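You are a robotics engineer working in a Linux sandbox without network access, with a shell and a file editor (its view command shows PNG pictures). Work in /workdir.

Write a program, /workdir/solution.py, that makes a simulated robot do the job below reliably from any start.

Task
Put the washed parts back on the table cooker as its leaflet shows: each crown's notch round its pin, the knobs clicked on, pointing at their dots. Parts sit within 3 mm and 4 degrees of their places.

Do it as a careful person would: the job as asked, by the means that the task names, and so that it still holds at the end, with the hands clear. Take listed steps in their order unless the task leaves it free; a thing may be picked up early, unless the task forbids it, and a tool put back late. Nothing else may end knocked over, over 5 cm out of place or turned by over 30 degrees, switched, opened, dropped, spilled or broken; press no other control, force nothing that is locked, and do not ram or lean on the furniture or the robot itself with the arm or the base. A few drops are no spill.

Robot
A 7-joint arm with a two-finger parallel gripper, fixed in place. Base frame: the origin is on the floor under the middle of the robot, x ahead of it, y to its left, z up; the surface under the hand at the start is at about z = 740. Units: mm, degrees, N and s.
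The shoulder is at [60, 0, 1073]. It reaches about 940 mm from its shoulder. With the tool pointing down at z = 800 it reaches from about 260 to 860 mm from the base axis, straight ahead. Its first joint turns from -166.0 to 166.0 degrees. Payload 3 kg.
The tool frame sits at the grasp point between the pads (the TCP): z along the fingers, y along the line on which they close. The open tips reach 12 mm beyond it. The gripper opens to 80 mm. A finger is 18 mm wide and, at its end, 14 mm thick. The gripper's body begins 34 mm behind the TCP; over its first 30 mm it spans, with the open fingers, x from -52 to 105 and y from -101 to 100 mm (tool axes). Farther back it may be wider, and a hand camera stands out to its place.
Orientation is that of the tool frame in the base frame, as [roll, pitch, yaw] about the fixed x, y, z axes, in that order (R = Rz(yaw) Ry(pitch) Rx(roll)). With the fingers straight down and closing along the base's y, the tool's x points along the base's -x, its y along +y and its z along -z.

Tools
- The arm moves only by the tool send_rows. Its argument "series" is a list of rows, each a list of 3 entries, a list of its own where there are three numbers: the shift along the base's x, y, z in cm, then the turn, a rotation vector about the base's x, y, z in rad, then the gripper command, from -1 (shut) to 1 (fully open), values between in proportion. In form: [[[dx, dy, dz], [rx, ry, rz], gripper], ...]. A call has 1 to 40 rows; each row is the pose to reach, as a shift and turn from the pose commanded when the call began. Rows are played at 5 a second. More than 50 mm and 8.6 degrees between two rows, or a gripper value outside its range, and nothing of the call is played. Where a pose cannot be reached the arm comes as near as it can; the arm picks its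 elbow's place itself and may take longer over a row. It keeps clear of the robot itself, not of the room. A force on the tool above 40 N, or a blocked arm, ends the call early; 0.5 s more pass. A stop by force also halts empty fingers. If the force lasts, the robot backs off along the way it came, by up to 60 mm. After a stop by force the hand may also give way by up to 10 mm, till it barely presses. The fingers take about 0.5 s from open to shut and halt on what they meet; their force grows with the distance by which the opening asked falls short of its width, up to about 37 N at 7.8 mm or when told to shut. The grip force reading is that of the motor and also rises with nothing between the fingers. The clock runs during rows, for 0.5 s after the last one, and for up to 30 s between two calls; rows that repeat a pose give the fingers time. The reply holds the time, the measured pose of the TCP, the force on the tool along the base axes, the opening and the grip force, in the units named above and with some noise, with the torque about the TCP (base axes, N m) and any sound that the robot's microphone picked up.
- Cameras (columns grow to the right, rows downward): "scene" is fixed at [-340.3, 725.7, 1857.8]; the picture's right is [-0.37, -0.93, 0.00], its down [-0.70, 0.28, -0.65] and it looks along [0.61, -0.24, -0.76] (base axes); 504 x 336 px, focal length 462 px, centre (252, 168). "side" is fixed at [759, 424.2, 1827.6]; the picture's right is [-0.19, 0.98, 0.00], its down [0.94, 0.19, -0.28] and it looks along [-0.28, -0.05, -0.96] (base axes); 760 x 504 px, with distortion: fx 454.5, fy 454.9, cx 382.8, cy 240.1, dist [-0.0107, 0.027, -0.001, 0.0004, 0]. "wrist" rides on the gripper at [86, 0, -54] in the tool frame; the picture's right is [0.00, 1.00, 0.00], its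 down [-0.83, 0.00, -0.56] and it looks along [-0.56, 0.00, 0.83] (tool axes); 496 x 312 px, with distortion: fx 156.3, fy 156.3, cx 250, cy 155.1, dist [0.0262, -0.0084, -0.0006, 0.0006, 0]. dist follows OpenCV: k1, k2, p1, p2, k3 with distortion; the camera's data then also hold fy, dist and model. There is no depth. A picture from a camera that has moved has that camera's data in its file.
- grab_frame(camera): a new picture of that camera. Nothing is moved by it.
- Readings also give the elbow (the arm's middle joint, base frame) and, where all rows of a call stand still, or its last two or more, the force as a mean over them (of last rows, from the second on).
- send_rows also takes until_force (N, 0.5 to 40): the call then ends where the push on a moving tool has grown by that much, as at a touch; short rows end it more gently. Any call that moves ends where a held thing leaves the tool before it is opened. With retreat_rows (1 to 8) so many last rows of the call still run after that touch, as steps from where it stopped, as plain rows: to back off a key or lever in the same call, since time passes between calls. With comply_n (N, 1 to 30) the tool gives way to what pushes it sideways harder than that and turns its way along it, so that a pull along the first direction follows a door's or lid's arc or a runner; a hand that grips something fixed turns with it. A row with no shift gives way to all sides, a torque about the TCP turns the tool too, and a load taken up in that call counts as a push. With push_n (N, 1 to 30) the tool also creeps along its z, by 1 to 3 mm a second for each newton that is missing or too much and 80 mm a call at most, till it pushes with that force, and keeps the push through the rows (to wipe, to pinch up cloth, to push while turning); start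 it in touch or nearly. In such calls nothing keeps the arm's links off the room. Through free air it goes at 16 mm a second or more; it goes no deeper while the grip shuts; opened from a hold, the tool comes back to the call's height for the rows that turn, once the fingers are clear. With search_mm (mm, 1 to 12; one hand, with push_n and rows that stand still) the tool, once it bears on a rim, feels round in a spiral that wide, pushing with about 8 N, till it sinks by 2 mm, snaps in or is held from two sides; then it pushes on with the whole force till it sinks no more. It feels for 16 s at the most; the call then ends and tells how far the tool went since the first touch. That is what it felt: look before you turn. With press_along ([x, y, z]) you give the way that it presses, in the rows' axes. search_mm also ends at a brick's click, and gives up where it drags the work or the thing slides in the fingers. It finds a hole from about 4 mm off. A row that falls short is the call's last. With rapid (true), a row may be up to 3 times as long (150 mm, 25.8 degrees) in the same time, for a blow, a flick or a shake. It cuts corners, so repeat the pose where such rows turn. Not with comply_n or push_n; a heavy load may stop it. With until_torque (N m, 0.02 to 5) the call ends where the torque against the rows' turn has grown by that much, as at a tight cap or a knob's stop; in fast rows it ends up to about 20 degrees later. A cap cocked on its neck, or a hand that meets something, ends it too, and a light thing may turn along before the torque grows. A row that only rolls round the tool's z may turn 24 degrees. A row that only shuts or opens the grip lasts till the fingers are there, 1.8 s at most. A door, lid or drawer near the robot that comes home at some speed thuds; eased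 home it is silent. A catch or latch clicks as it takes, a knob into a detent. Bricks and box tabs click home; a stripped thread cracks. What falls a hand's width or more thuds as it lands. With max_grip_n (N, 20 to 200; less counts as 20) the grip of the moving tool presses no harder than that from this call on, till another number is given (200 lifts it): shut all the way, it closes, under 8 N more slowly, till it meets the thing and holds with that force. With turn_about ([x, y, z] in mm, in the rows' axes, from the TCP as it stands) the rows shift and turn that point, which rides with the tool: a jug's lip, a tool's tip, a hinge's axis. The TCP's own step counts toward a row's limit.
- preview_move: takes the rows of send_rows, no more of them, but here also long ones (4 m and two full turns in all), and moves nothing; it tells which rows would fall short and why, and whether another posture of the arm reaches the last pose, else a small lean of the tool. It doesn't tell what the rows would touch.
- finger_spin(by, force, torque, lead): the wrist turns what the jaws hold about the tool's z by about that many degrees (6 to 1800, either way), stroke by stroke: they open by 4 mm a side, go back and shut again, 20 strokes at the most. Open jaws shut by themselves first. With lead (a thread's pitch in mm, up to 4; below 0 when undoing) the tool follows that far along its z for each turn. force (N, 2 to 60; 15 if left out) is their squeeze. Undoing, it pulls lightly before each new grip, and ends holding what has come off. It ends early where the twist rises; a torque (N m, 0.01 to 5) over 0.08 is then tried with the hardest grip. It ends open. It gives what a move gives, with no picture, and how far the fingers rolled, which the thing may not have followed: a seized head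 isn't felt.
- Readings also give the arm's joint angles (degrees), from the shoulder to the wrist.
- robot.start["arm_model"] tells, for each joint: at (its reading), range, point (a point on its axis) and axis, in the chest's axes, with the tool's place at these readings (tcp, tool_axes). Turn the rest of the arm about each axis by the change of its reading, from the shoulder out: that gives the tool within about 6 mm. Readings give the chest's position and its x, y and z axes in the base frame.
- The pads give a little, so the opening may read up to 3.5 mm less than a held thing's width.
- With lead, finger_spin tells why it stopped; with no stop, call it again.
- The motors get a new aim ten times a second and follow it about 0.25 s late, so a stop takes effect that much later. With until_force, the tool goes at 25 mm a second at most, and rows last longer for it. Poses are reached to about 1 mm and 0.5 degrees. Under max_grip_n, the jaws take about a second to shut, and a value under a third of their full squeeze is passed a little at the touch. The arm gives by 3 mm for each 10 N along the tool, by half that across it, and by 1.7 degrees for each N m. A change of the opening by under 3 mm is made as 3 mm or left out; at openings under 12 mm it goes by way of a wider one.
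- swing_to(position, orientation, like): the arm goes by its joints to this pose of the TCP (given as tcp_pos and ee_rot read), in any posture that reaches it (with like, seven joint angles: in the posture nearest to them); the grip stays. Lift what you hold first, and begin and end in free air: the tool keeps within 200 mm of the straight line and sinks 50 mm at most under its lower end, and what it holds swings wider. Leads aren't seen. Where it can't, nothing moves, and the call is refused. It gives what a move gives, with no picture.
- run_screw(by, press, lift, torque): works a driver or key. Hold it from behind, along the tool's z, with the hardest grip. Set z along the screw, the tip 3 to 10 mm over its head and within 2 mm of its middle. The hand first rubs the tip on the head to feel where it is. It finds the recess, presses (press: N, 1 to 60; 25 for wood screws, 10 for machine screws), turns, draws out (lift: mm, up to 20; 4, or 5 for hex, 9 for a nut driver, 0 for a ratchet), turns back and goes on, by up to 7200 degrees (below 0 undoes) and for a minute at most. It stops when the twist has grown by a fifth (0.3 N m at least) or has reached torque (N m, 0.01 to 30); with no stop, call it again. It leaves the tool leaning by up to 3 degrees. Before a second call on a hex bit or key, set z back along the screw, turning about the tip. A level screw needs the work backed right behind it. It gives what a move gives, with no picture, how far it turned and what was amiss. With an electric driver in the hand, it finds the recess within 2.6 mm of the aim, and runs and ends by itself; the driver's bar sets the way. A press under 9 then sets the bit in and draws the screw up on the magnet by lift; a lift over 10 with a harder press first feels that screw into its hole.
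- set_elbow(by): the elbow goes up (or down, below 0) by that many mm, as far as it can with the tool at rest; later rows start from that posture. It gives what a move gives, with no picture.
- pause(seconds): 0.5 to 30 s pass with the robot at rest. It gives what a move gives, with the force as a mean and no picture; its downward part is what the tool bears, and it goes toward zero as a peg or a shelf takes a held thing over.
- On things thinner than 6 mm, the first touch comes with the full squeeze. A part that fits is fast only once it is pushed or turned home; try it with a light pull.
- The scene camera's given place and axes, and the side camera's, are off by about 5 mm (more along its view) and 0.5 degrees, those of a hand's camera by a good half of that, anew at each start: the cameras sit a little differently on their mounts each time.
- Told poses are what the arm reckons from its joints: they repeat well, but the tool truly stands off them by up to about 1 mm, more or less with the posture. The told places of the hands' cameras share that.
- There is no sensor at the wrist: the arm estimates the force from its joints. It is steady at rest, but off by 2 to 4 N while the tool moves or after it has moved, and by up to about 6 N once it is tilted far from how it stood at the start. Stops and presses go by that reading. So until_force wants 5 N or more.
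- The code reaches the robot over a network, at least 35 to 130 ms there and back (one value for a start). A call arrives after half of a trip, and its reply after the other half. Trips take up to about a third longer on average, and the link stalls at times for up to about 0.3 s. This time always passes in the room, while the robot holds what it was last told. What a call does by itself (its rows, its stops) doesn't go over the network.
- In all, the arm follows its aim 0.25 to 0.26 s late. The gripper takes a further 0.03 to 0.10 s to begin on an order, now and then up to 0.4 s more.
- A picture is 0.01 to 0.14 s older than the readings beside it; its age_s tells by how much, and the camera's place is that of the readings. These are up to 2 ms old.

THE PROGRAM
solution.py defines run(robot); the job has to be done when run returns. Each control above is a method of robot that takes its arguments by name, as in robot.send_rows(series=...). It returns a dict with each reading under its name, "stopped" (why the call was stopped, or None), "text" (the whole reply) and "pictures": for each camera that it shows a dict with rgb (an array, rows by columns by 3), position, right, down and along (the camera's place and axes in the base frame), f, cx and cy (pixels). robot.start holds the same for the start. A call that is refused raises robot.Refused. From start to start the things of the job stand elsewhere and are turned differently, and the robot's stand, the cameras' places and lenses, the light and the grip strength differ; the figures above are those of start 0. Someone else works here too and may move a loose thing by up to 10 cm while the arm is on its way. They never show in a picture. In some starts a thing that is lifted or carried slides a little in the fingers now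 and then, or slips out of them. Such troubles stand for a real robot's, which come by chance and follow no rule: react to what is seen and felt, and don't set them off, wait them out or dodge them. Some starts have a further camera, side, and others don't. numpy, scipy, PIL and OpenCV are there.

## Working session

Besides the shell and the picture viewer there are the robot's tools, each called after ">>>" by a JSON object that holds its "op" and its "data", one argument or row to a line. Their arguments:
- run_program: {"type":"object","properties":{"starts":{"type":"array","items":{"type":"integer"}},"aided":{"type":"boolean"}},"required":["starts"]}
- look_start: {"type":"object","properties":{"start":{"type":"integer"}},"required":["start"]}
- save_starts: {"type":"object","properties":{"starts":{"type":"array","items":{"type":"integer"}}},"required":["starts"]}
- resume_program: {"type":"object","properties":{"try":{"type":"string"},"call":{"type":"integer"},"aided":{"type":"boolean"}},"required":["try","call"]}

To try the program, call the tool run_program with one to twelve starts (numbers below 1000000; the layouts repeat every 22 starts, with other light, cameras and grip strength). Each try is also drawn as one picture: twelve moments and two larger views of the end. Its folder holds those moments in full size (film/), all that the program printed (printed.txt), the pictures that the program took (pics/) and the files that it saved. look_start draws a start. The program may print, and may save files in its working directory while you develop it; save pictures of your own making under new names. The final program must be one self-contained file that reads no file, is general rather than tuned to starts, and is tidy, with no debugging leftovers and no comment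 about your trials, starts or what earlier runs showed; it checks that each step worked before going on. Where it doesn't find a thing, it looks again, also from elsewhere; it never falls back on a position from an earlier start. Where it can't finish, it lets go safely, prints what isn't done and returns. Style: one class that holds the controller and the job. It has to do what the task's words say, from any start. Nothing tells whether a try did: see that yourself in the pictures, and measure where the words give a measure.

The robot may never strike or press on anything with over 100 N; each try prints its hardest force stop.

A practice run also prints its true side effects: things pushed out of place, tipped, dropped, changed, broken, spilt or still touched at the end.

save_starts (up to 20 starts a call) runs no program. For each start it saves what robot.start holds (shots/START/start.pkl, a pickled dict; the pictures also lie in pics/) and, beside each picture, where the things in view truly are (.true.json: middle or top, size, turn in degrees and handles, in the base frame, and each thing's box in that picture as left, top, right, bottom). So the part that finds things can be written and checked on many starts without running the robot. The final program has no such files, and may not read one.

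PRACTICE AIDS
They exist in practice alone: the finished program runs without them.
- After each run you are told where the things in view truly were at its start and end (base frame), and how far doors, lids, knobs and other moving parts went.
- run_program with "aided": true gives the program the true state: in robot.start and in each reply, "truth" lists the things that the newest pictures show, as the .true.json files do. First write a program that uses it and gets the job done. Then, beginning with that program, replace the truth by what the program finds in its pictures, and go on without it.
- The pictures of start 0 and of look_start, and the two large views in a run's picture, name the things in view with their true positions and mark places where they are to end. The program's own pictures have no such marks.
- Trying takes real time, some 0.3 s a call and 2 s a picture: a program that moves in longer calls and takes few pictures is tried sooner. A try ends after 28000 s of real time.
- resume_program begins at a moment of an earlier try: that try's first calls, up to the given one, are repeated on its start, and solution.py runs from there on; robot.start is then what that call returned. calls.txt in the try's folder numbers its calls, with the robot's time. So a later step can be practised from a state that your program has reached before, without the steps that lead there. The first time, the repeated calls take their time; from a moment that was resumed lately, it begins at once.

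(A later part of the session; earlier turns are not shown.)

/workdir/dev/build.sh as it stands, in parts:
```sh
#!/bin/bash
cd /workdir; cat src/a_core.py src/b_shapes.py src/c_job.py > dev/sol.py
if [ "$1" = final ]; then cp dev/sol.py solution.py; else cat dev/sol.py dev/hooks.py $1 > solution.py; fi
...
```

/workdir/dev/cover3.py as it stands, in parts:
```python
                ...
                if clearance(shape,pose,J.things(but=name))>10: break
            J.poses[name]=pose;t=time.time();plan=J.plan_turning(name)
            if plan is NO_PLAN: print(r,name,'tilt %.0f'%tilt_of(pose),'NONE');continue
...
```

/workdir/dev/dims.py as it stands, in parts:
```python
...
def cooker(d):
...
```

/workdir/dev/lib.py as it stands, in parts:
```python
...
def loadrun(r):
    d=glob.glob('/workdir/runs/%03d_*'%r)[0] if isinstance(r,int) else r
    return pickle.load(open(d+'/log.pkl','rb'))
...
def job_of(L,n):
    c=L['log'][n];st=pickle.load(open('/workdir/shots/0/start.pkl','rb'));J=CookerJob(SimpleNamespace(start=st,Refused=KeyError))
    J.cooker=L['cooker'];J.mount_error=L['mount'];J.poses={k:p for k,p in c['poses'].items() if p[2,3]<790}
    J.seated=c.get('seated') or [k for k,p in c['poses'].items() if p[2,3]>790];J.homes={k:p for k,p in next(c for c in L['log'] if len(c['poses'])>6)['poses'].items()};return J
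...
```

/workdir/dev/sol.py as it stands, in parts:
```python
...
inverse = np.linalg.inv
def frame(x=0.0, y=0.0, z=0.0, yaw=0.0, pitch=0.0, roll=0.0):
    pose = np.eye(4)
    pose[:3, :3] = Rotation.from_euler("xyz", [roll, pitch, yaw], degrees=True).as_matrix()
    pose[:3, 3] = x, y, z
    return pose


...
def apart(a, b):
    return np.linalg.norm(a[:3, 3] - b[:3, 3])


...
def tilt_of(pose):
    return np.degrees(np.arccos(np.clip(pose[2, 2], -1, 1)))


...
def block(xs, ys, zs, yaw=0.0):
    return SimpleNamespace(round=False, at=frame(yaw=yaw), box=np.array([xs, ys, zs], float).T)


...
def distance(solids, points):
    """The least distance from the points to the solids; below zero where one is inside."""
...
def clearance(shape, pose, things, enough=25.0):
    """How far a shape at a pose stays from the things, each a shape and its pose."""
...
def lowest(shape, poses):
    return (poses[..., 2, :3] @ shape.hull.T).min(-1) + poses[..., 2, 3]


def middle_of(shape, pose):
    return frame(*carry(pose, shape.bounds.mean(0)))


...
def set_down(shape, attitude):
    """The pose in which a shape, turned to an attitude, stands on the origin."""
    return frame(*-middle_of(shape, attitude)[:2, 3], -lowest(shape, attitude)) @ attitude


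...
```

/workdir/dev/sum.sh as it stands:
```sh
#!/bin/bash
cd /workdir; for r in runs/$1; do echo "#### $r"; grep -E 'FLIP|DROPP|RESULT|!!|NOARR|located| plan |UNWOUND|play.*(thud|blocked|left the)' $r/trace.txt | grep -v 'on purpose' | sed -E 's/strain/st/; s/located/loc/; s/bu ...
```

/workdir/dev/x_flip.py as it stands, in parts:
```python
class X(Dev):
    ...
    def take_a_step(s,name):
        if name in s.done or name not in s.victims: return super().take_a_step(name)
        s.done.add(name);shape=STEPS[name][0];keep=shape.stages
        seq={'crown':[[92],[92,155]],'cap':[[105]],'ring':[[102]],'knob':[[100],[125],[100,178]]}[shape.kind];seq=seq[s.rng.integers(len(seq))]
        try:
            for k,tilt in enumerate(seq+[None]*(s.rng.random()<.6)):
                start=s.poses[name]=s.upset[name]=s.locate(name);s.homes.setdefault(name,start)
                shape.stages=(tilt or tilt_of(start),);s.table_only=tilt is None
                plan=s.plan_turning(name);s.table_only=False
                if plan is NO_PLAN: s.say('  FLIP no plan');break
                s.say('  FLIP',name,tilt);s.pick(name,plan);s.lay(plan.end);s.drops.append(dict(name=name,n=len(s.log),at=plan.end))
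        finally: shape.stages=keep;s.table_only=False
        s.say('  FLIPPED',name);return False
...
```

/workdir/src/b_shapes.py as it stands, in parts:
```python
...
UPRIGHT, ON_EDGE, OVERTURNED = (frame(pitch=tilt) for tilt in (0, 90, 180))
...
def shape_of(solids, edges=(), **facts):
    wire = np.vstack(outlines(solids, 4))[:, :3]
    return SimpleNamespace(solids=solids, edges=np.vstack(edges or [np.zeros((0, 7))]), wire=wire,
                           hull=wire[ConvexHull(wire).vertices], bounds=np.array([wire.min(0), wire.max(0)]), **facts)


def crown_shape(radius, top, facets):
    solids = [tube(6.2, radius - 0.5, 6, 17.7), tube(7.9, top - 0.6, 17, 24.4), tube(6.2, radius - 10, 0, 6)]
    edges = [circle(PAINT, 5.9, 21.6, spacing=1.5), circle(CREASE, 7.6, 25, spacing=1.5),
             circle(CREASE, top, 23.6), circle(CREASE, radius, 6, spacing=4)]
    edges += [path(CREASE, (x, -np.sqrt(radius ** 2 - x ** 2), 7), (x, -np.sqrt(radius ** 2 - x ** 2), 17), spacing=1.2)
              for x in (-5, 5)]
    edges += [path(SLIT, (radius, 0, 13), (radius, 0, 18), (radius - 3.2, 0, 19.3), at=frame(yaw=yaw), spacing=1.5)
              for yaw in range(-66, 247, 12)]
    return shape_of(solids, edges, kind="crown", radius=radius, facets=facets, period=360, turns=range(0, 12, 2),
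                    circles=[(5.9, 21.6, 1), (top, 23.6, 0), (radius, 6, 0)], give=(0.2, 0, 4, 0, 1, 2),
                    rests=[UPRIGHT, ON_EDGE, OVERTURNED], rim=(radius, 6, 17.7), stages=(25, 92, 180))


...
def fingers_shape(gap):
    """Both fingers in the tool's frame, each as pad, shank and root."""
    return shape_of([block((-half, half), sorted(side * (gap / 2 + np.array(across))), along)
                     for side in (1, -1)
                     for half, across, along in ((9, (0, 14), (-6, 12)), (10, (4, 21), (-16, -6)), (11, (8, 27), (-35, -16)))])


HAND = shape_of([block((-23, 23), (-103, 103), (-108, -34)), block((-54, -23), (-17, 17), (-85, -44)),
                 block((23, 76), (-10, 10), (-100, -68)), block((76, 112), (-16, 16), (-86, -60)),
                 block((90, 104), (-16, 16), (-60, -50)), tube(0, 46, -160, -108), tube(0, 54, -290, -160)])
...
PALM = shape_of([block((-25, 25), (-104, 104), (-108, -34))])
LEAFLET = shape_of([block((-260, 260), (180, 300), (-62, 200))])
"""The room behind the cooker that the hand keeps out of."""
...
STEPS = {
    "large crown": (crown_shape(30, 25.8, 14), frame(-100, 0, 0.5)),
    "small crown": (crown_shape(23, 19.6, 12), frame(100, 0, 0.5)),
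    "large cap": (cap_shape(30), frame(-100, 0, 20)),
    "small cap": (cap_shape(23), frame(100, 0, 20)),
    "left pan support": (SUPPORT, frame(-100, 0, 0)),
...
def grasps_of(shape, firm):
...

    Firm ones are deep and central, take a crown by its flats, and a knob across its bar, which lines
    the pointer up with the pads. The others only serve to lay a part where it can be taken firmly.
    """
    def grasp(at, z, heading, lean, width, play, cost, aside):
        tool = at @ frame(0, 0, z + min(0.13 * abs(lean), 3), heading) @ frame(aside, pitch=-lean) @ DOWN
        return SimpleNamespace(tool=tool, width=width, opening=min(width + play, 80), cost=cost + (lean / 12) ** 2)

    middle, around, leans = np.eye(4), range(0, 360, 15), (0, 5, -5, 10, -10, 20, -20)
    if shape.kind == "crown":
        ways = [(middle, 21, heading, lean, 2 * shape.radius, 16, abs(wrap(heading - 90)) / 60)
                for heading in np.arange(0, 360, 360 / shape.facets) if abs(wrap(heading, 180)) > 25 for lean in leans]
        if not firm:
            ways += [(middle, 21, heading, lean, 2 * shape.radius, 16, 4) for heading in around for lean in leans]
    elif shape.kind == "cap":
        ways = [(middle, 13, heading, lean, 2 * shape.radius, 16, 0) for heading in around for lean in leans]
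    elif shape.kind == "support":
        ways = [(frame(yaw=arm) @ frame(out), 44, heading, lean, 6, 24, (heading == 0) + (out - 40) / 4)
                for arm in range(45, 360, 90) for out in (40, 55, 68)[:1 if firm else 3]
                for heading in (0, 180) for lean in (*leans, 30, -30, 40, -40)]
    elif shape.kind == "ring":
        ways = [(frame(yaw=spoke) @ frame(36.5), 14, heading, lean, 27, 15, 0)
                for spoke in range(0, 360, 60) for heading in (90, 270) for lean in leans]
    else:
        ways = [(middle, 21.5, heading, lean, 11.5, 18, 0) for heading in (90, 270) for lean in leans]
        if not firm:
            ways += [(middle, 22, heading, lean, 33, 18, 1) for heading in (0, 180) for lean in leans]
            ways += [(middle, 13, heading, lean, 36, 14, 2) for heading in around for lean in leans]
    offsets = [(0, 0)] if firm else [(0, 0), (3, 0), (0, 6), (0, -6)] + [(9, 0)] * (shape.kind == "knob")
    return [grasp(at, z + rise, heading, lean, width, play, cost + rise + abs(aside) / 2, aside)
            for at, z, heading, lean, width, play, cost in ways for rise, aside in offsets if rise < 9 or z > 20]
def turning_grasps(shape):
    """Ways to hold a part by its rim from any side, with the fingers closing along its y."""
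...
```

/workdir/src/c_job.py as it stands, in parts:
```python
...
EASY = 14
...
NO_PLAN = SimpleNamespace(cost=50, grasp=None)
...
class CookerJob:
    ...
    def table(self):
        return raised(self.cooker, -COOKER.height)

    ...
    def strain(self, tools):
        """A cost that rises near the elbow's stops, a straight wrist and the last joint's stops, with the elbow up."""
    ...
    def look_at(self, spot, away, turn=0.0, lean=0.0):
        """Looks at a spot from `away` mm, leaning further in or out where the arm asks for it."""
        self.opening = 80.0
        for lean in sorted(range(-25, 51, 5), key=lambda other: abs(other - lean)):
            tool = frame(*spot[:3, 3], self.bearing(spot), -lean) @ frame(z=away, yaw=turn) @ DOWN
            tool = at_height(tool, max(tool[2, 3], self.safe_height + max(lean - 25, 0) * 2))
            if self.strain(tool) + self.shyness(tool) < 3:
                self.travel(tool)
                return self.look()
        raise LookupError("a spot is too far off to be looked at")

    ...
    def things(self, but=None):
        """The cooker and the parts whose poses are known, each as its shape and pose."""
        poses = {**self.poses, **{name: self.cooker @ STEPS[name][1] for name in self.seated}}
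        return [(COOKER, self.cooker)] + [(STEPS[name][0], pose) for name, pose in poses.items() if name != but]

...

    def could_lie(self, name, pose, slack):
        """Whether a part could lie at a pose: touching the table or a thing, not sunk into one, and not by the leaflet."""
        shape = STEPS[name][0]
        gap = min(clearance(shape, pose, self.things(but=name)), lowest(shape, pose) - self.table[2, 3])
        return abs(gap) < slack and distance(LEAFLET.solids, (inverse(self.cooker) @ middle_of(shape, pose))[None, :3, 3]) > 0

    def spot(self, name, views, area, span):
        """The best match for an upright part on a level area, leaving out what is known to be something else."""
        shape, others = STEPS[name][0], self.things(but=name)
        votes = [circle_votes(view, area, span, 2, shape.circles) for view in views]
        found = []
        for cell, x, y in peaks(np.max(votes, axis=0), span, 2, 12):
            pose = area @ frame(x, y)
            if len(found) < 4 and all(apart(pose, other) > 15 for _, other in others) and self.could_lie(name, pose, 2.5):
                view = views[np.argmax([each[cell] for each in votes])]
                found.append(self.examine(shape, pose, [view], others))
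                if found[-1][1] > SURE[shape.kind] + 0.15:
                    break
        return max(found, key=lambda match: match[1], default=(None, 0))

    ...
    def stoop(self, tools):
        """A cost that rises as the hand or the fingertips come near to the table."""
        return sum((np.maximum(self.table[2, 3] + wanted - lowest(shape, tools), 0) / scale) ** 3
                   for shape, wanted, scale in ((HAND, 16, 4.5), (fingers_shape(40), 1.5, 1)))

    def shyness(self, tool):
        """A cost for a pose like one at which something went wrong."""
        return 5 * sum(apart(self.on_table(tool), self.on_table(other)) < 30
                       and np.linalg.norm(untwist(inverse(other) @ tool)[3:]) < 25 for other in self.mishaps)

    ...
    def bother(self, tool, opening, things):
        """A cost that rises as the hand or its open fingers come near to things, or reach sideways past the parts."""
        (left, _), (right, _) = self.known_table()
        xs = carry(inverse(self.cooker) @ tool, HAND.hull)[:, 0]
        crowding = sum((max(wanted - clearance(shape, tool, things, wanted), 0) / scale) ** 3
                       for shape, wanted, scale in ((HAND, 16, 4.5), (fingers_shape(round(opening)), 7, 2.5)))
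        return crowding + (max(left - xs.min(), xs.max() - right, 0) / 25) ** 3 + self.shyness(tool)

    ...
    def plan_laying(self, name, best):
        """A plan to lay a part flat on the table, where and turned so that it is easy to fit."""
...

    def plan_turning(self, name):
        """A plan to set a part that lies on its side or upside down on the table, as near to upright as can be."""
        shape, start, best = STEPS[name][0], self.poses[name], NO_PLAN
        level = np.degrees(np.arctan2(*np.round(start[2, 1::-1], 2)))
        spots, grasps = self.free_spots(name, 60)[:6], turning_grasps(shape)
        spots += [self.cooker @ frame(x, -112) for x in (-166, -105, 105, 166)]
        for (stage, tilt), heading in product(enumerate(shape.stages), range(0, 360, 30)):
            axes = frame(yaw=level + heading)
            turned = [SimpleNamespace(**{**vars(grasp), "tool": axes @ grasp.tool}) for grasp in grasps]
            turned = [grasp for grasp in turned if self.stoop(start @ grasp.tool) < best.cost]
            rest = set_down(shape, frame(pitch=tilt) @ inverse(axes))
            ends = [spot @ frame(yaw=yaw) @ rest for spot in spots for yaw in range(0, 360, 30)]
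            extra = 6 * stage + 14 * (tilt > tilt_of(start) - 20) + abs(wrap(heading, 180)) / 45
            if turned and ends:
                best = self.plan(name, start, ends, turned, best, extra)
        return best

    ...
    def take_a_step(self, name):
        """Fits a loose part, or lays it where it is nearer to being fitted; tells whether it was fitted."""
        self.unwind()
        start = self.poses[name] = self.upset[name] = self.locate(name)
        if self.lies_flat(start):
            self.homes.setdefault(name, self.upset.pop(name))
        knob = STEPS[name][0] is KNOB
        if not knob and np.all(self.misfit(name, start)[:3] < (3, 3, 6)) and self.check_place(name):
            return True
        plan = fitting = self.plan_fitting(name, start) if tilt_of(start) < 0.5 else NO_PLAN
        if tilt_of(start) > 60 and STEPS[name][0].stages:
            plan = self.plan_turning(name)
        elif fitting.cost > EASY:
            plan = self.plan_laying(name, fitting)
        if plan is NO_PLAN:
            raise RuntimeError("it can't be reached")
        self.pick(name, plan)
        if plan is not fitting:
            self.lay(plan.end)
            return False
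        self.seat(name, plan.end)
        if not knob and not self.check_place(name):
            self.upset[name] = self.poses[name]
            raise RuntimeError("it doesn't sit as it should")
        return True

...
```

>>> {"op": "run_program", "data": {
  "starts": [30,35,44],
  "aided": true
}}

```text
start 30: the program ran to its end; ended at 1991 s after 634 calls; force stops 0; side effects: hob knob0 on the floor; picture: runs/029_start30/film.png
truly, at the start (base frame, mm): large burner crown middle [284.0, 612.0, 752.0], turned 20.0 degrees; large burner cap middle [549.0, 260.0, 745.0], turned 146.0 degrees; pan support middle [416.0, 717.0, 762.0], turned -138.0 degrees; small burner crown middle [457.0, 319.0, 752.0], turned -148.0 degrees; small burner cap middle [306.0, 423.0, 745.0], turned -81.0 degrees; pan support middle [872.0, 295.0, 762.0], turned -9.0 degrees; coffee pot ring middle [723.0, 183.0, 746.0], turned -48.0 degrees; cooker knob middle [377.0, 464.0, 752.0], turned 157.0 degrees; cooker knob middle [598.0, 144.0, 752.0], turned -5.0 degrees; glass peg middle [203.0, 733.0, 801.0], turned 135.0 degrees; table cooker middle [612.0, 478.0, 780.0], turned -45.0 degrees; glass peg middle [235.0, 765.0, 801.0], turned 135.0 degrees; drain stopper middle [136.0, 673.0, 752.0], turned 135.0 degrees
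truly, at the end (base frame, mm): large burner crown middle [553.0, 559.0, 815.0], turned -45.0 degrees; large burner cap middle [554.0, 560.0, 827.0], turned 19.0 degrees; pan support middle [553.0, 560.0, 824.0], turned -135.0 degrees; small burner crown middle [694.0, 419.0, 815.0], turned -44.0 degrees; small burner cap middle [695.0, 419.0, 827.0], turned -126.0 degrees; pan support middle [695.0, 419.0, 824.0], turned -45.0 degrees; coffee pot ring middle [695.0, 418.0, 846.0], turned -104.0 degrees; cooker knob middle [335.0, 261.0, 12.0], turned 179.0 degrees; cooker knob middle [572.0, 374.0, 814.0], turned -45.0 degrees; table cooker middle [612.0, 478.0, 780.0], turned -45.0 degrees; cooker leaflet middle [832.0, 675.0, 873.0], turned -40.0 degrees
large crown: dropped on purpose
small crown: dropped on purpose
large cap: dropped on purpose
small cap: dropped on purpose
left pan support: dropped on purpose
right pan support: dropped on purpose
coffee pot ring: dropped on purpose
left knob: dropped on purpose
right knob: dropped on purpose

start 35: the program ran to its end; ended at 1328 s after 386 calls; force stops 3, the hardest at 47 N; side effects: hob large crown on the floor; picture: runs/029_start35/film.png
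truly, at the start (base frame, mm): large burner crown middle [203.0, 553.0, 752.0], turned 24.0 degrees; large burner cap middle [349.0, 151.0, 745.0], turned 145.0 degrees; pan support middle [327.0, 728.0, 762.0], turned -142.0 degrees; small burner crown middle [283.0, 258.0, 752.0], turned -74.0 degrees; small burner cap middle [146.0, 360.0, 745.0], turned -84.0 degrees; pan support middle [706.0, 221.0, 762.0], turned 47.0 degrees; coffee pot ring middle [538.0, 24.0, 746.0], turned 10.0 degrees; cooker knob middle [225.0, 322.0, 752.0], turned -73.0 degrees; cooker knob middle [455.0, 108.0, 752.0], turned -76.0 degrees; table cooker middle [436.0, 372.0, 780.0], turned -45.0 degrees; glass peg middle [58.0, 659.0, 801.0], turned 135.0 degrees; glass peg middle [26.0, 627.0, 801.0], turned 135.0 degrees; glass peg middle [90.0, 691.0, 801.0], turned 135.0 degrees; divider middle [121.0, 722.0, 800.0], turned -45.0 degrees; divider middle [153.0, 754.0, 800.0], turned -45.0 degrees; peg block middle [90.0, 691.0, 753.0], turned -45.0 degrees
truly, at the end (base frame, mm): large burner crown middle [441.0, 136.0, 12.0], turned 164.0 degrees; large burner cap middle [344.0, 162.0, 745.0], turned 140.0 degrees; pan support middle [327.0, 728.0, 762.0], turned -142.0 degrees; small burner crown middle [283.0, 258.0, 752.0], turned -74.0 degrees; small burner cap middle [146.0, 360.0, 745.0], turned -84.0 degrees; pan support middle [706.0, 221.0, 762.0], turned 47.0 degrees; coffee pot ring middle [538.0, 24.0, 746.0], turned 10.0 degrees; cooker knob middle [222.0, 343.0, 752.0], turned -88.0 degrees; cooker knob middle [455.0, 108.0, 752.0], turned -76.0 degrees; table cooker middle [436.0, 372.0, 780.0], turned -45.0 degrees
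large crown: dropped on purpose
large crown: the arm didn't arrive (stopped in row 6: the force on the tool passed its limit at 47 N (the readings are from after the stop); the commanded pose is now the measured one)
large crown: the fingers didn't shut on it as they should
large crown: the fingers didn't shut on it as they should

start 44: the program ran to its end; ended at 2369 s after 813 calls; force stops 0; side effects: none; picture: runs/029_start44/film.png
truly, at the start (base frame, mm): large burner crown middle [268.0, 581.0, 752.0], turned -44.0 degrees; large burner cap middle [481.0, 241.0, 745.0], turned -13.0 degrees; pan support middle [432.0, 749.0, 762.0], turned -126.0 degrees; small burner crown middle [406.0, 319.0, 752.0], turned -169.0 degrees; small burner cap middle [262.0, 434.0, 745.0], turned 140.0 degrees; pan support middle [829.0, 251.0, 762.0], turned 138.0 degrees; coffee pot ring middle [708.0, 131.0, 746.0], turned 119.0 degrees; cooker knob middle [333.0, 411.0, 752.0], turned -162.0 degrees; cooker knob middle [567.0, 190.0, 752.0], turned -164.0 degrees; glass peg middle [168.0, 698.0, 801.0], turned 135.0 degrees; drain stopper middle [100.0, 638.0, 752.0], turned 135.0 degrees; glass peg middle [199.0, 730.0, 801.0], turned 135.0 degrees
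truly, at the end (base frame, mm): 
large crown: dropped on purpose
small crown: dropped on purpose
large cap: dropped on purpose
large cap: the fingers didn't shut on it as they should
large cap: it won't lie so that it can be fitted
large cap: it won't lie so that it can be fitted
small cap: dropped on purpose
left pan support: dropped on purpose
right pan support: dropped on purpose
coffee pot ring: dropped on purpose
coffee pot ring: it can't be reached
coffee pot ring: it can't be reached
coffee pot ring: it can't be reached
left knob: dropped on purpose
left knob: the hand didn't get down to it
left knob: the hand didn't get down to it
left knob: it can't be reached
right knob: dropped on purpose
```

```bash
cd /workdir; dev/sum.sh '029_start35'; dev/sum.sh '029_start44'
```

```text
#### runs/029_start35
 57 loc [202.2 554.3 753.1] yaw 24 tilt 0 [('large crown', [203, 553, 752], 24, 0)]
 57 plan 0.8 head 172 -> 103 lean 5 5 z 22 w 60 clear [18. 25. 25. 7.] 
 75 DROPPED large crown [-217. -32. 26.]
 164 loc [204. 579.5 753.1] yaw -173 tilt 180 [('large crown', [204, 579, 752], 85, 180)]
 164 plan 9.5 head 219 -> 240 lean 5 83 z 2 w 60.1 clear [14. 25. 12. 21.] 
 215 play 40 z 970.7 want 970.9 gap 80 thud, thud 
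 765 NOARRIVE want [768. 735. 888.] head -46 tilt 0 off [240.9 -21.6 -18.2 -4.8 -18.7 -73.3] q [75.6, 69.7, -41.5, 47.6, 42.8, 55.6, -30] time_s: 764.7 | tcp_pos: [527.9,
 765 !! the arm didn't arrive (stopped in row 6: the force on the tool passed its limit at 47 N (the readings are from after the stop); the commanded pose is now the meas
 1172 loc [348.9 151.6 753.1] yaw 0 tilt 180 [('large cap', [349, 151, 745], 145, 0)]
 1172 plan 14.6 head -34 -> 150 lean 45 43 z 5 w 60 st 0 0 stoop 0.5 0 out 3 clear [ 9. 7. 14. 22.] 
 1205 !! the fingers didn't shut on it as they should
 1294 loc [344. 162.6 753.1] yaw 90 tilt 180 [('large cap', [344, 162, 745], 140, 0)]
 1294 plan 24.7 head 63 -> -60 lean 5 93 z -2 w 60 st 0.3 0 stoop 0 0 out 3.5 clear [16. 3. 8. 24.] 
 1324 !! the fingers didn't shut on it as they should
 1328 RESULT large crown False (dropped)
#### runs/029_start44
 62 loc [266.4 581.9 753. ] yaw -44 tilt 0 [('large crown', [268, 581, 752], -44, 0)]
 62 plan 1.1 head 155 -> 154 lean 0 0 z 21 w 60 clear [25. 25. 25. 7.] 
 80 DROPPED large crown [-236. -86. 25.]
 134 loc [358.9 560.5 753. ] yaw -45 tilt 0 [('large crown', [360, 560, 752], -45, 0)]
 134 plan 4.2 head 180 -> 180 lean 5 5 z 22 w 60 clear [16. 25. 17. 25.] LAY [-260. -78.] tilt 0 -> 0 
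 168 loc [347.1 583.2 753. ] yaw -45 tilt 0 [('large crown', [349, 583, 752], -45, 0)]
 168 plan 4.8 head 205 -> 206 lean 20 20 z 24 w 60.1 clear [16. 25. 25. 7.] 
 204 RESULT large crown True (dropped)
 222 loc [404.5 319.2 753. ] yaw -169 tilt 0 [('small crown', [406, 319, 752], -169, 0)]
 222 plan 2.8 head 86 -> 210 lean 0 0 z 21 w 46 clear [24. 25. 25. 6.] 
 242 DROPPED small crown [ -4. -173. 36.]
 303 loc [461.4 330.9 753. ] yaw -94 tilt 0 [('small crown', [463, 331, 752], -94, 0)]
 303 plan 12.3 head 266 -> 105 lean 10 10 z 22 w 46 st 2.8 0 stoop 0 0 out 0.6 clear [12. 18. 25. 10.] LAY [ -7. -245.] tilt 0 -> 0 
 350 loc [407.1 286.4 753. ] yaw 105 tilt 0 [('small crown', [408, 286, 752], 105, 0)]
 350 plan 2.3 head 240 -> 90 lean 5 5 z 22 w 46 st 1.1 0 stoop 0 0 out 0 clear [20. 22. 25. 7.] 
 384 RESULT small crown True (dropped)
 387 loc [479.7 241.5 745.8] yaw 0 tilt 0 [('large cap', [481, 241, 745], -13, 0)]
 387 plan 0.1 head 75 -> 75 lean 0 0 z 13 w 60 st 0 0 stoop 0.1 0 out 0 clear [24. 25. 25. 9.] 
 403 DROPPED large cap [ 27. -165. 45.]
 441 loc [430.3 255.5 745.8] yaw 90 tilt 180 [('large cap', [431, 256, 745], -89, 180)]
 441 plan 21.6 head 45 -> 60 lean 0 0 z -3 w 60 st 0 0 stoop 0.1 0.1 out 0 clear [16. 25. 21. 25.] LAY [ 80. -238.] tilt 180 -> 180 
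 505 loc [474.6 229. 746.3] yaw 122 tilt 179 []
 505 plan 21.5 head 124 -> 120 lean 1 0 z -3 w 60 st 0 0 stoop 0 0.1 out 0 clear [15. 20. 21. 25.] LAY [ 60. -238.] tilt 179 -> 180 
 526 !! the fingers didn't shut on it as they should
 574 loc [495. 275.5 745.8] yaw 90 tilt 180 [('large cap', [496, 275, 745], -74, 180)]
 574 plan 33.7 head 255 -> 90 lean 10 10 z -5 w 60 st 3.3 0 stoop 0 0 out 3.1 clear [ 9. 25. 21. 11.] LAY [ -60. -238.] tilt 180 -> 180 
 626 UNWOUND [147.5, -79.2, -101.5, 128.6, -80.6, 80.7, 48.3] [81, -17.8, -0.9, 131.6, -0.6, 66.2, 80.2] None
 660 loc [376. 328. 746.5] yaw -40 tilt 176 [('large cap', [377, 328, 745], 121, 180)]
 660 plan 21.9 head 124 -> 120 lean 4 0 z -3 w 60 st 0 0 stoop 0.1 0.1 out 0.4 clear [13. 25. 21. 25.] LAY [ 40. -238.] tilt 176 -> 180 
 724 loc [448.1 259.1 746.4] yaw -90 tilt 178 [('large cap', [449, 259, 745], 118, 180)]
 724 plan 21.5 head 90 -> 90 lean 2 0 z -3 w 60 st 0 0 stoop 0 0.1 out 0 clear [25. 25. 24. 25.] LAY [ 80. -238.] tilt 178 -> 180 
 759 UNWOUND [140.7, -44.8, -118.6, 135.3, -67.2, 42.4, 29.2] [81.4, -18, -1.3, 131.9, -0.4, 65.9, 80.4] None
 796 loc [475.5 229.8 746.1] yaw 163 tilt 180 [('large cap', [477, 230, 745], 117, 180)]
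 796 plan 21.5 head 58 -> 60 lean 0 0 z -3 w 60 st 0 0 stoop 0 0.1 out 0 clear [18. 25. 21. 25.] LAY [ 100. -238.] tilt 180 -> 180 
 857 loc [489.5 214.6 745.9] yaw -123 tilt 178 []
 857 plan 21.8 head 80 -> 90 lean 2 0 z -3 w 60 st 0 0 stoop 0.2 0.1 out 0 clear [25. 24. 24. 17.] LAY [ 100. -238.] tilt 178 -> 180 
 885 !! it won't lie so that it can be fitted
 924 loc [489.6 215.9 746.1] yaw -9 tilt 178 [('large cap', [491, 216, 745], 129, 180)]
 924 plan 25.1 head 84 -> 90 lean 2 0 z -3 w 60 st 0 0 stoop 2.3 0.1 out 0 clear [25. 20. 24. 17.] LAY [ 100. -238.] tilt 178 -> 180 
 988 loc [489.5 216. 746.2] yaw -118 tilt 177 [('large cap', [490, 216, 745], 135, 180)]
 988 plan 21.7 head 89 -> 90 lean 3 0 z -3 w 60 st 0 0 stoop 0.2 0.1 out 0 clear [23. 16. 24. 17.] LAY [ 100. -238.] tilt 177 -> 180 
 1051 loc [489.8 215.9 745.9] yaw -102 tilt 178 [('large cap', [491, 216, 745], 135, 180)]
 1051 plan 21.8 head 97 -> 90 lean 2 0 z -3 w 60 st 0 0 stoop 0.3 0.1 out 0 clear [23. 12. 24. 17.] LAY [ 100. -238.] tilt 178 -> 180 
 1115 loc [489.5 215.3 746.1] yaw -126 tilt 178 [('large cap', [490, 215, 745], 128, 180)]
 1115 plan 21.6 head 92 -> 90 lean 2 0 z -3 w 60 st 0 0 stoop 0.1 0.1 out 0 clear [23. 15. 24. 17.] LAY [ 100. -238.] tilt 178 -> 180 
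 1178 loc [489.1 215.7 746.5] yaw -79 tilt 179 []
 1178 plan 22.2 head 87 -> 90 lean 1 0 z -3 w 60 st 0 0 stoop 0 0.1 out 0 clear [25. 19. 24. 17.] LAY [ 100. -238.] tilt 179 -> 180 
 1207 !! it won't lie so that it can be fitted
 1210 RESULT large cap False (dropped)
 1213 loc [260.5 434.4 745.8] yaw 0 tilt 0 []
 1213 plan 0.1 head 105 -> 105 lean 0 0 z 13 w 46 st 0 0 stoop 0.1 0 out 0 clear [24. 10. 25. 9.] 
 1230 DROPPED small cap [-122. -172. 45.]
 1237 UNWOUND [154.8, -81.8, -91.7, 125.3, -84.1, 83.9, 39.7] [81.2, -17.8, -1.3, 131.6, -0.2, 66.3, 80.3] None
 1273 loc [375.4 416.9 745.8] yaw 0 tilt 0 []
 1273 plan 3.4 head 270 -> 225 lean 10 10 z 14 w 46 st 2 0 stoop 0.2 0 out 0.2 clear [13. 10. 25. 9.] 
 1311 RESULT small cap True (dropped)
 1315 loc [430.7 749.1 762.5] yaw 54 tilt 0 []
 1315 plan 3.5 head 144 -> 135 lean 10 10 z 45 w 6 st 2.6 0 stoop 0 0 out 0 clear [14. 25. 25. 13.] 
 1333 DROPPED left pan support [-212. 50. 55.]
 1380 loc [475.7 646.9 799.5] yaw 43 tilt 35 []
 1380 plan 5.7 head 136 -> 75 lean 18 20 z 47 w 6 st 0.5 0 stoop 0 0 out 0 clear [25. 25. 18. 25.] LAY [-297. 45.] tilt 35 -> 0 
 1418 loc [409.9 696.4 762.5] yaw 75 tilt 0 []
 1418 plan 0.4 head 165 -> 135 lean 5 5 z 45 w 6 clear [17. 25. 25. 12.] 
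 1447 RESULT left pan support True (dropped)
 1453 loc [827.6 250.9 762.5] yaw 48 tilt 0 []
 1453 plan 0.3 head 48 -> 45 lean 5 5 z 45 w 6 st 0.1 0 stoop 0 0 out 0 clear [15. 25. 25. 12.] 
 1470 DROPPED right pan support [229. 17. 60.]
 1515 loc [774.1 292.4 798.1] yaw 45 tilt 33 []
 1515 plan 2.7 head 43 -> 45 lean 27 10 z 45 w 6 st 0.4 0 stoop 0 0 out 1.2 clear [25. 25. 13. 25.] LAY [303. 25.] tilt 33 -> 0 
 1550 loc [819.5 256. 762.5] yaw 45 tilt 0 []
 1550 plan 0.2 head 45 -> 45 lean 5 5 z 45 w 6 clear [15. 25. 25. 12.] 
 1578 RESULT right pan support True (dropped)
 1582 loc [707.1 131.1 746.8] yaw -1 tilt 0 []
 1582 plan 0.3 head 134 -> 90 lean 0 0 z 14 w 27 clear [25. 25. 25. 10.] 
 1602 DROPPED coffee pot ring [215. -79. 68.]
 1660 loc [682.2 245.5 785.6] yaw -77 tilt 64 []
 1660 !! it can't be reached
 1729 loc [682.5 245.4 785.6] yaw -77 tilt 64 []
 1729 !! it can't be reached
 1800 loc [682.4 245.4 785.2] yaw -77 tilt 64 []
 1800 !! it can't be reached
 1819 RESULT coffee pot ring False (dropped)
 1823 loc [331.4 411.7 752.5] yaw -162 tilt 0 []
 1823 plan 3.6 head 78 -> 45 lean 5 5 z 14 w 36 st 0.1 0.2 stoop 0.2 0.2 out 0.4 clear [13. 25. 21. 25.] LAY [-152. -250.] tilt 0 -> 0 
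 1853 loc [302.4 379.6 752.5] yaw 165 tilt 0 []
 1853 plan 1.8 head 120 -> 270 lean 0 0 z 22 w 12 st 0 0.6 stoop 0 0 out 0 clear [25. 25. 25. 9.] 
 1872 DROPPED left knob [ -78. -161. 37.]
 1932 loc [373.3 381.5 752.3] yaw 106 tilt 125 []
 1932 plan 41.3 head 165 -> 150 lean 30 10 z -5 w 36 st 7.1 0 stoop 8 0 out 0 clear [17. 19. 17. 16.] 
 1978 !! the hand didn't get down to it
 2037 loc [373.3 381.6 752.3] yaw 105 tilt 125 []
 2037 plan 45.9 head 164 -> 150 lean 30 10 z -5 w 36 st 6.7 0 stoop 8 0 out 5 clear [17. 19. 17. 16.] 
 2081 !! the hand didn't get down to it
 2141 loc [373.3 381.4 752.3] yaw 105 tilt 125 []
 2141 !! it can't be reached
 2174 RESULT left knob False (dropped)
 2177 loc [566. 190.6 752.5] yaw -164 tilt 0 []
 2177 plan 8.4 head 121 -> 90 lean 10 10 z 14 w 36 st 0 0.8 stoop 0.2 0.2 out 3.9 clear [ 9. 11. 20. 5.] LAY [ 168. -210.] tilt 0 -> 0 
 2206 loc [556.9 186.6 752.5] yaw 165 tilt 0 []
 2206 plan 2.9 head 120 -> 270 lean 5 5 z 22 w 12 st 0 1.4 stoop 0 0 out 0 clear [15. 14. 22. 9.] 
 2226 DROPPED right knob [ 114. -169. 37.]
 2286 loc [548.3 253.4 752.5] yaw -128 tilt 0 []
 2286 plan 18.7 head 97 -> 90 lean 10 10 z 32 w 33 st 0 0 stoop 0 0 out 8 clear [ 7. 8. 25. 25.] LAY [ 268. -210.] tilt 0 -> 0 
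 2340 loc [627.8 116.3 752.5] yaw -134 tilt 0 []
 2340 plan 0.6 head 1 -> 90 lean 0 0 z 22 w 12 clear [24. 25. 24. 9.] 
 2369 RESULT right knob True (dropped)
```

```bash
cd /workdir; dev/sum.sh '029_start30'
```

```text
#### runs/029_start30
 65 loc [283.2 612.2 753. ] yaw 20 tilt 0 [('large crown', [284, 612, 752], 20, 0)]
 65 plan 0.7 head 167 -> 103 lean 0 0 z 21 w 60 clear [25. 25. 25. 7.] 
 84 DROPPED large crown [-230. -87. 25.]
 173 loc [325.7 628.6 753. ] yaw 0 tilt 180 [('large crown', [326, 627, 752], -180, 180)]
 173 plan 20.4 head 132 -> -60 lean 15 73 z 7 w 60 st 0 0 stoop 0 0 out 1.9 clear [11. 13. 13. 14.] 
 263 loc [662.3 293.5 832.3] yaw 76 tilt 90 [('large crown', [662, 292, 831], -15, 90)]
 263 plan 0.8 head 121 -> 120 lean 30 35 z 14 w 60 clear [25. 18. 25. 7.] 
 346 loc [659.8 289. 815. ] yaw -18 tilt 0 [('large crown', [660, 288, 814], -18, 0)]
 346 plan 0.4 head 130 -> 103 lean 0 0 z 21 w 60 clear [25. 9. 25. 7.] 
 370 RESULT large crown True (dropped)
 380 loc [457. 320. 753.] yaw -148 tilt 0 [('small crown', [457, 319, 752], -148, 0)]
 380 plan 2.9 head 107 -> 210 lean 5 5 z 22 w 46 clear [25. 25. 25. 7.] 
 396 DROPPED small crown [ 28. -173. 35.]
 451 loc [568.7 298. 757.1] yaw 139 tilt 158 [('small crown', [569, 298, 758], 114, 159)]
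 451 plan 33.2 head 80 -> 90 lean 23 48 z 7 w 46 st 10.7 0 stoop 0 0 out 10.1 clear [ 6. 6. 13. 25.] LAY [ 44. -259.] tilt 158 -> 92 
 546 loc [461.1 270. 763.3] yaw -133 tilt 90 [('small crown', [461, 269, 763], 136, 90)]
 546 plan 4.1 head 92 -> -60 lean 5 60 z 12 w 46 st 0.1 0.4 stoop 0 0 out 0 clear [25. 24. 17. 6.] 
 628 loc [663.4 285. 815. ] yaw 0 tilt 0 [('small crown', [664, 284, 814], 0, 0)]
 628 plan 0.5 head 135 -> 90 lean 5 5 z 22 w 46 clear [25. 9. 25. 7.] 
 654 RESULT small crown True (dropped)
 659 loc [549.4 260.3 745.8] yaw -0 tilt 0 [('large cap', [549, 259, 745], 146, 0)]
 659 plan 0.1 head 90 -> 90 lean 0 0 z 13 w 60 st 0 0 stoop 0.1 0 out 0 clear [15. 25. 25. 9.] 
 676 DROPPED large cap [ 55. -160. 45.]
 715 loc [532.6 318.2 745.8] yaw -134 tilt 180 [('large cap', [532, 318, 745], 124, 180)]
 715 plan 35.4 head 105 -> 120 lean 15 15 z -4 w 60 st 2.1 0.1 stoop 0.9 0.9 out 4.5 clear [ 9. 23. 25. 25.] LAY [ 131. -224.] tilt 180 -> 180 
 790 loc [559.6 239. 746.2] yaw 112 tilt 176 []
 790 plan 21 head -46 -> 120 lean 46 67 z -6 w 60 st 0 0 stoop 5.9 2.2 out 1.5 clear [11. 25. 9. 15.] 
 860 loc [654.8 273.3 807.8] yaw 0 tilt 0 [('large cap', [655, 272, 807], 22, 0)]
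 860 plan 3.5 head 120 -> 120 lean 20 20 z 16 w 60.7 clear [25. 5. 25. 9.] 
 894 RESULT large cap True (dropped)
 898 loc [306.9 423.6 745.8] yaw 0 tilt 0 [('small cap', [306, 423, 745], -81, 0)]
 898 plan 0.4 head 225 -> 225 lean 5 5 z 14 w 46 st 0 0 stoop 0.2 0 out 0 clear [25. 25. 25. 9.] 
 918 DROPPED small cap [ -77. -173. 45.]
 959 loc [445. 421.6 745.8] yaw -0 tilt 0 [('small cap', [445, 421, 745], -82, 0)]
 959 plan 2.6 head 270 -> 225 lean 10 10 z 14 w 46 st 0.4 0 stoop 0.2 0 out 0.9 clear [12. 15. 25. 9.] 
 997 RESULT small cap True (dropped)
 1000 loc [416. 718.4 762.5] yaw 42 tilt 0 [('pan support', [416, 718, 762], -139, 0)]
 1000 plan 0.2 head 131 -> 135 lean 5 5 z 45 w 6 clear [15. 25. 25. 7.] 
 1018 DROPPED left pan support [-270. 13. 60.]
 1070 loc [422.7 702.3 762.5] yaw 40 tilt 0 [('pan support', [423, 701, 762], -140, 0)]
 1070 plan 0.2 head 130 -> 135 lean 0 0 z 44 w 6 st 0.1 0 stoop 0 0 out 0 clear [16. 25. 25. 6.] 
 1115 RESULT left pan support True (dropped)
 1121 loc [872.3 295.9 762.5] yaw 81 tilt 0 [('pan support', [872, 295, 762], -9, 0)]
 1121 plan 9.5 head 81 -> 45 lean 20 20 z 47 w 6 st 1.4 0 stoop 0 0 out 5.1 clear [ 9. 25. 25. 13.] 
 1139 DROPPED right pan support [266. 29. 60.]
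 1189 loc [860. 293.4 762.5] yaw 45 tilt 0 [('pan support', [860, 292, 762], -45, 0)]
 1189 plan 5.1 head 45 -> 45 lean 10 10 z 45 w 6 st 4 0 stoop 0 0 out 0.4 clear [13. 25. 25. 12.] 
 1231 RESULT right pan support True (dropped)
 1235 loc [722.7 184. 746.8] yaw 12 tilt 0 [('coffee pot ring', [723, 183, 746], -48, 0)]
 1235 plan 0.4 head 147 -> 90 lean 0 0 z 14 w 27 clear [19. 25. 25. 10.] 
 1254 DROPPED coffee pot ring [ 245. -116. 68.]
 1313 loc [738.2 216.1 746.8] yaw 1 tilt 0 [('coffee pot ring', [738, 215, 746], -59, 0)]
 1313 plan 0.6 head 136 -> 90 lean 5 5 z 15 w 27.1 clear [14. 25. 25. 10.] 
 1365 RESULT coffee pot ring True (dropped)
 1369 loc [377.1 464. 752.5] yaw 156 tilt 0 [('cooker knob', [377, 464, 752], 157, 0)]
 1369 plan 3.7 head 276 -> 255 lean 10 10 z 14 w 36 st 0.5 0 stoop 0.2 0.2 out 0 clear [17. 25. 17. 25.] LAY [-161. -196.] tilt 0 -> 0 
 1403 loc [370.9 464.7 752.5] yaw 134 tilt 0 [('cooker knob', [371, 464, 752], 135, 0)]
 1403 plan 1.4 head 269 -> 90 lean 5 5 z 22 w 12 clear [18. 25. 19. 9.] 
 1426 play 3 z 876.8 want 876.8 gap 23.8 thud 
 1426 DROPPED left knob [ -99. -155. 37.]
 1617 loc [597.7 145.2 752.5] yaw -5 tilt 0 [('cooker knob', [598, 144, 752], -5, 0)]
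 1617 plan 0.3 head 130 -> 90 lean 0 0 z 22 w 12 clear [25. 25. 24. 10.] 
 1675 RESULT left knob True (dropped)
 1838 loc [508.3 438.5 814.5] yaw -44 tilt 0 [('cooker knob', [508, 438, 814], -45, 0)]
 1838 plan 7.5 head 90 -> 90 lean 10 10 z 23 w 12 st 0 0 stoop 0 0 out 6.8 clear [25. 2. 25. 9.] 
 1883 DROPPED right knob [ -45. -117. 3.]
 1940 loc [508.4 438.2 815.6] yaw -45 tilt 0 [('cooker knob', [508, 437, 815], -44, 0)]
 1940 plan 4 head 90 -> 90 lean 0 0 z 22 w 12 st 0 0 stoop 0 0 out 4 clear [25. 3. 24. 10.] 
 1991 RESULT right knob True (dropped)
```

```bash
cd /workdir; python3 - <<'E'
p='src/b_shapes.py';s=open(p).read()
s=s.replace("stages=(25, 92, 180))","stages=(25, 63, 92, 180))")
s=s.replace("LEAFLET = shape_of([block((-260, 260), (180, 300), (-62, 200))])","LEAFLET = shape_of([block((-260, 260), (180, 300), (-62, 200)), block((-600, 600), (300, 700), (-62, 200))])")
s=s.replace("for spoke in range(0, 360, 60) for heading in (90, 270) for lean in leans]","for spoke in range(0, 360, 60) for heading in (90, 270) for lean in leans + steep * (not firm)]")
s=s.replace("for heading in (0, 180) for lean in (*leans, 30, -30, 40, -40)]","for heading in (0, 180) for lean in leans + steep]")
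s=s.replace("    middle, around, leans = np.eye(4), range(0, 360, 15), (0, 5, -5, 10, -10, 20, -20)\n","    middle, around = np.eye(4), range(0, 360, 15)\n    leans, steep = (0, 5, -5, 10, -10, 20, -20), (30, -30, 40, -40)\n")
open(p,'w').write(s)
p='src/c_job.py';s=open(p).read()
old=s[s.index("    def could_lie"):s.index("    def spot(")]
new='''    def could_lie(self, name, pose, slack):
        """Whether a part could lie at a pose: touching the table or a thing, not sunk into one, and not by the leaflet."""
        shape, others = STEPS[name][0], self.things(but=name)
        middle = middle_of(shape, pose)
        mistaken = any(abs(other.radius - shape.radius) < 15 and apart(middle_of(other, at), middle) < 10 for other, at in others[1:])
        gap = min(clearance(shape, pose, others), lowest(shape, pose) - self.table[2, 3])
        return not mistaken and abs(gap) < slack and distance(LEAFLET.solids, (inverse(self.cooker) @ middle)[None, :3, 3]) > 0

'''
s=s.replace(old,new)
s=s.replace('''            if self.strain(tool) + self.shyness(tool) < 3:
''','''            clear = not self.cooker_known or clearance(HAND, tool, [(LEAFLET, self.cooker)]) > 0
            if clear and self.strain(tool) + self.shyness(tool) < 3:
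''')
s=s.replace('''        if tilt_of(start) > 60 and STEPS[name][0].stages:
            plan = self.plan_turning(name)
        elif fitting.cost > EASY:
            plan = self.plan_laying(name, fitting)
''','''        if plan.cost > EASY and tilt_of(start) < 85:
            plan = self.plan_laying(name, plan)
        if plan.cost > EASY and tilt_of(start) > 45 and STEPS[name][0].stages:
            plan = self.plan_turning(name, plan)
''')
s=s.replace('''    def plan_turning(self, name):''','''    def plan_turning(self, name, best):''').replace("shape, start, best = STEPS[name][0], self.poses[name], NO_PLAN\n        level","shape, start = STEPS[name][0], self.poses[name]\n        level")
s=s.replace("extra = 6 * stage + 14 * (tilt > tilt_of(start) - 20)","extra = 6 * stage + 22 * (tilt > tilt_of(start) - 20)")
s=s.replace("for spot in spots for yaw in range(0, 360, 30)]\n            extra","for spot in spots for yaw in range(0, 360, 15)]\n            extra")
open(p,'w').write(s)
E
sed -i 's/plan=s.plan_turning(name)/plan=s.plan_turning(name,NO_PLAN)/' dev/x_flip.py; sed -i 's/J.plan_turning(name)/J.plan_turning(name,NO_PLAN)/' dev/cover3.py; dev/build.sh; cat > dev/dbg.py <<'E'
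exec(open('/workdir/dev/lib.py').read())
def test(run,name,t,c,yaw,tilt):
    L=loadrun('/workdir/runs/'+run);shape=STEPS[name][0]
    n=next(k for k,c in enumerate(L['log']) if c['t']>=t);J=job_of(L,n-1)
    fs=[f for f in L['fits'] if f['kind']==shape.kind and f['views'] and max(f['views'])<=n and abs(tilt_of(f['pose'])-tilt)<3 and np.linalg.norm(middle_of(shape,f['pose'])[:3,3]-c)<3]
    pose=J.poses[name]=fs[-1]['pose'];t0=time.time();plan=NO_PLAN
    if tilt<85: plan=J.plan_laying(name,plan)
    if plan.cost>EASY: plan=J.plan_turning(name,plan)
    if plan is NO_PLAN: print(run,name,'NONE');return
    g=plan.grasp;a,b=pose@g.tool,plan.end@g.tool;th=J.things(but=name)
    print(run,name,'tilt %.0f -> %.0f'%(tilt_of(pose),tilt_of(plan.end)),'cost %.1f'%plan.cost,'at',(inverse(J.cooker)@middle_of(shape,plan.end))[:3,3].round(0),'lean %.0f %.0f'%(180-tilt_of(a),180-tilt_of(b)),'g %.1f'%g.cost,np.array([[J.strain(t),J.stoop(t),J.bother(t,g.opening,th)] for t in(a,b)]).round(0).tolist(),'%.0fs'%(time.time()-t0),flush=True)
test('029_start44','large cap',441,(430.3,255.5,745.8),0,180)
test('029_start44','large cap',924,(489.6,215.9,746),0,178)
test('029_start44','coffee pot ring',1660,(682.2,245.5,785.6),0,64)
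test('029_start44','left knob',1932,(373.3,381.5,752.3),0,125)
test('029_start35','large crown',164,(204,579.5,753),0,180)
test('029_start30','large crown',173,(325.7,628.6,753),0,180)
test('029_start30','small crown',451,(568.7,298,757),0,158)
E
python3 dev/dbg.py
```

```text
1436 solution.py
029_start44 large cap tilt 180 -> 180 cost 29.6 at [ 100. -238.  -57.] lean 0 0 g 1.4 [[0.0, 0.0, 0.0], [0.0, 0.0, 0.0]] 7s
029_start44 large cap tilt 178 -> 180 cost 33.2 at [  60. -238.  -57.] lean 2 0 g 4.5 [[0.0, 0.0, 0.0], [0.0, 0.0, 0.0]] 5s
029_start44 coffee pot ring tilt 64 -> 0 cost 12.9 at [ 280. -158.  -56.] lean 34 30 g 6.2 [[0.0, 0.0, 6.0], [0.0, 0.0, 0.0]] 4s
029_start44 left knob NONE
029_start35 large crown tilt 180 -> 92 cost 14.8 at [ 166. -112.   30.] lean 35 53 g 0.8 [[0.0, 0.0, 0.0], [0.0, 0.0, 0.0]] 36s
029_start30 large crown tilt 180 -> 92 cost 20.5 at [-166. -112.   30.] lean 15 73 g 2.4 [[0.0, 0.0, 2.0], [0.0, 0.0, 2.0]] 27s
029_start30 small crown tilt 158 -> 63 cost 35.5 at [ 166. -112.   23.] lean 23 77 g 5.5 [[11.0, 0.0, 10.0], [0.0, 0.0, 1.0]] 14s
```

```bash
cd /workdir; cat > dev/dbg.py <<'E'
exec(open('/workdir/dev/lib.py').read())
L=loadrun('/workdir/runs/029_start44');name='large cap';shape=STEPS[name][0]
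n=next(k for k,c in enumerate(L['log']) if c['t']>=924);J=job_of(L,n-1)
G=turning_grasps(shape);start=frame(489.6,215.9,J.table[2,3])@set_down(shape,OVERTURNED);th=J.things(but=name)
G=[g for g in G if J.stoop(start@g.tool)<30];print(len(G))
def pickcost(g):
    return min((J.strain(t)+J.stoop(t)+J.bother(t,g.opening,th),h) for h in range(0,360,30) for t in [start@frame(yaw=h)@g.tool])
P={}
for tilt in(63,68):
 rest=set_down(shape,frame(pitch=tilt));out=[]
 for x,y in((-166,-112),(166,-112),(175,-120),(175,-90),(130,-122),(-175,-120),(0,-100)):
  for yaw in range(0,360,15):
    for k,g in enumerate(G):
        t=J.cooker@frame(x,y,0,yaw)@rest@g.tool
        if tilt_of(t)<70: continue
        c=[g.cost,J.strain(t),J.stoop(t)]
        if sum(c)+J.stoop(start@g.tool)<50:
            if k not in P: P[k]=pickcost(g)
            c+=[J.bother(t,g.opening,th),P[k][0]];out.append((round(sum(c)),x,y,yaw,np.round(c,1),P[k][1],round(180-tilt_of(start@g.tool)),round(180-tilt_of(t)),round(clearance(HAND,t,th)),round(clearance(fingers_shape(72),t,th))))
 out.sort(key=lambda a:a[0]);print(tilt,*out[:8],sep='\n')
E
python3 dev/dbg.py
```

```text
138
63
(12, 175, -120, 120, array([5.5, 0. , 0. , 3.8, 3.1]), 90, 25, 92, 9, 14)
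(12, 175, -120, 120, array([4.5, 0. , 0. , 2.4, 5.4]), 90, 25, 92, 10, 19)
(16, -175, -120, 60, array([5.5, 4.1, 0. , 3.8, 3.1]), 90, 25, 92, 9, 14)
(16, -175, -120, 60, array([4.5, 4.1, 0. , 2.4, 5.4]), 90, 25, 92, 10, 19)
(17, 175, -120, 120, array([ 5.5,  0. ,  0. ,  0.8, 10.8]), 90, 30, 87, 12, 14)
(17, -175, -120, 45, array([5.5, 0. , 0. , 8.6, 3.1]), 90, 25, 92, 8, 14)
(17, -175, -120, 45, array([4.5, 0. , 0. , 6.6, 5.4]), 90, 25, 92, 9, 19)
(18, 175, -120, 135, array([5.5, 0. , 0. , 9.7, 3.1]), 90, 25, 92, 8, 14)
68
(9, 175, -120, 120, array([5.5, 0. , 0. , 0.7, 3.1]), 90, 25, 87, 12, 15)
(9, 175, -120, 120, array([4.5, 0. , 0. , 2. , 2.2]), 90, 20, 92, 10, 20)
(10, 175, -120, 120, array([4.5, 0. , 0. , 0.1, 5.4]), 90, 25, 87, 14, 20)
(12, 175, -120, 120, array([5.5, 0. , 0. , 3.7, 2.9]), 90, 20, 92, 9, 15)
(13, -175, -120, 45, array([5.5, 0. , 0. , 4.3, 3.1]), 90, 25, 87, 11, 15)
(13, -175, -120, 45, array([4.5, 0. , 0. , 6. , 2.2]), 90, 20, 92, 9, 20)
(13, -175, -120, 45, array([4.5, 0. , 0. , 3.2, 5.4]), 90, 25, 87, 13, 20)
(13, -175, -120, 60, array([4.5, 4.1, 0. , 2. , 2.2]), 90, 20, 92, 10, 20)
```

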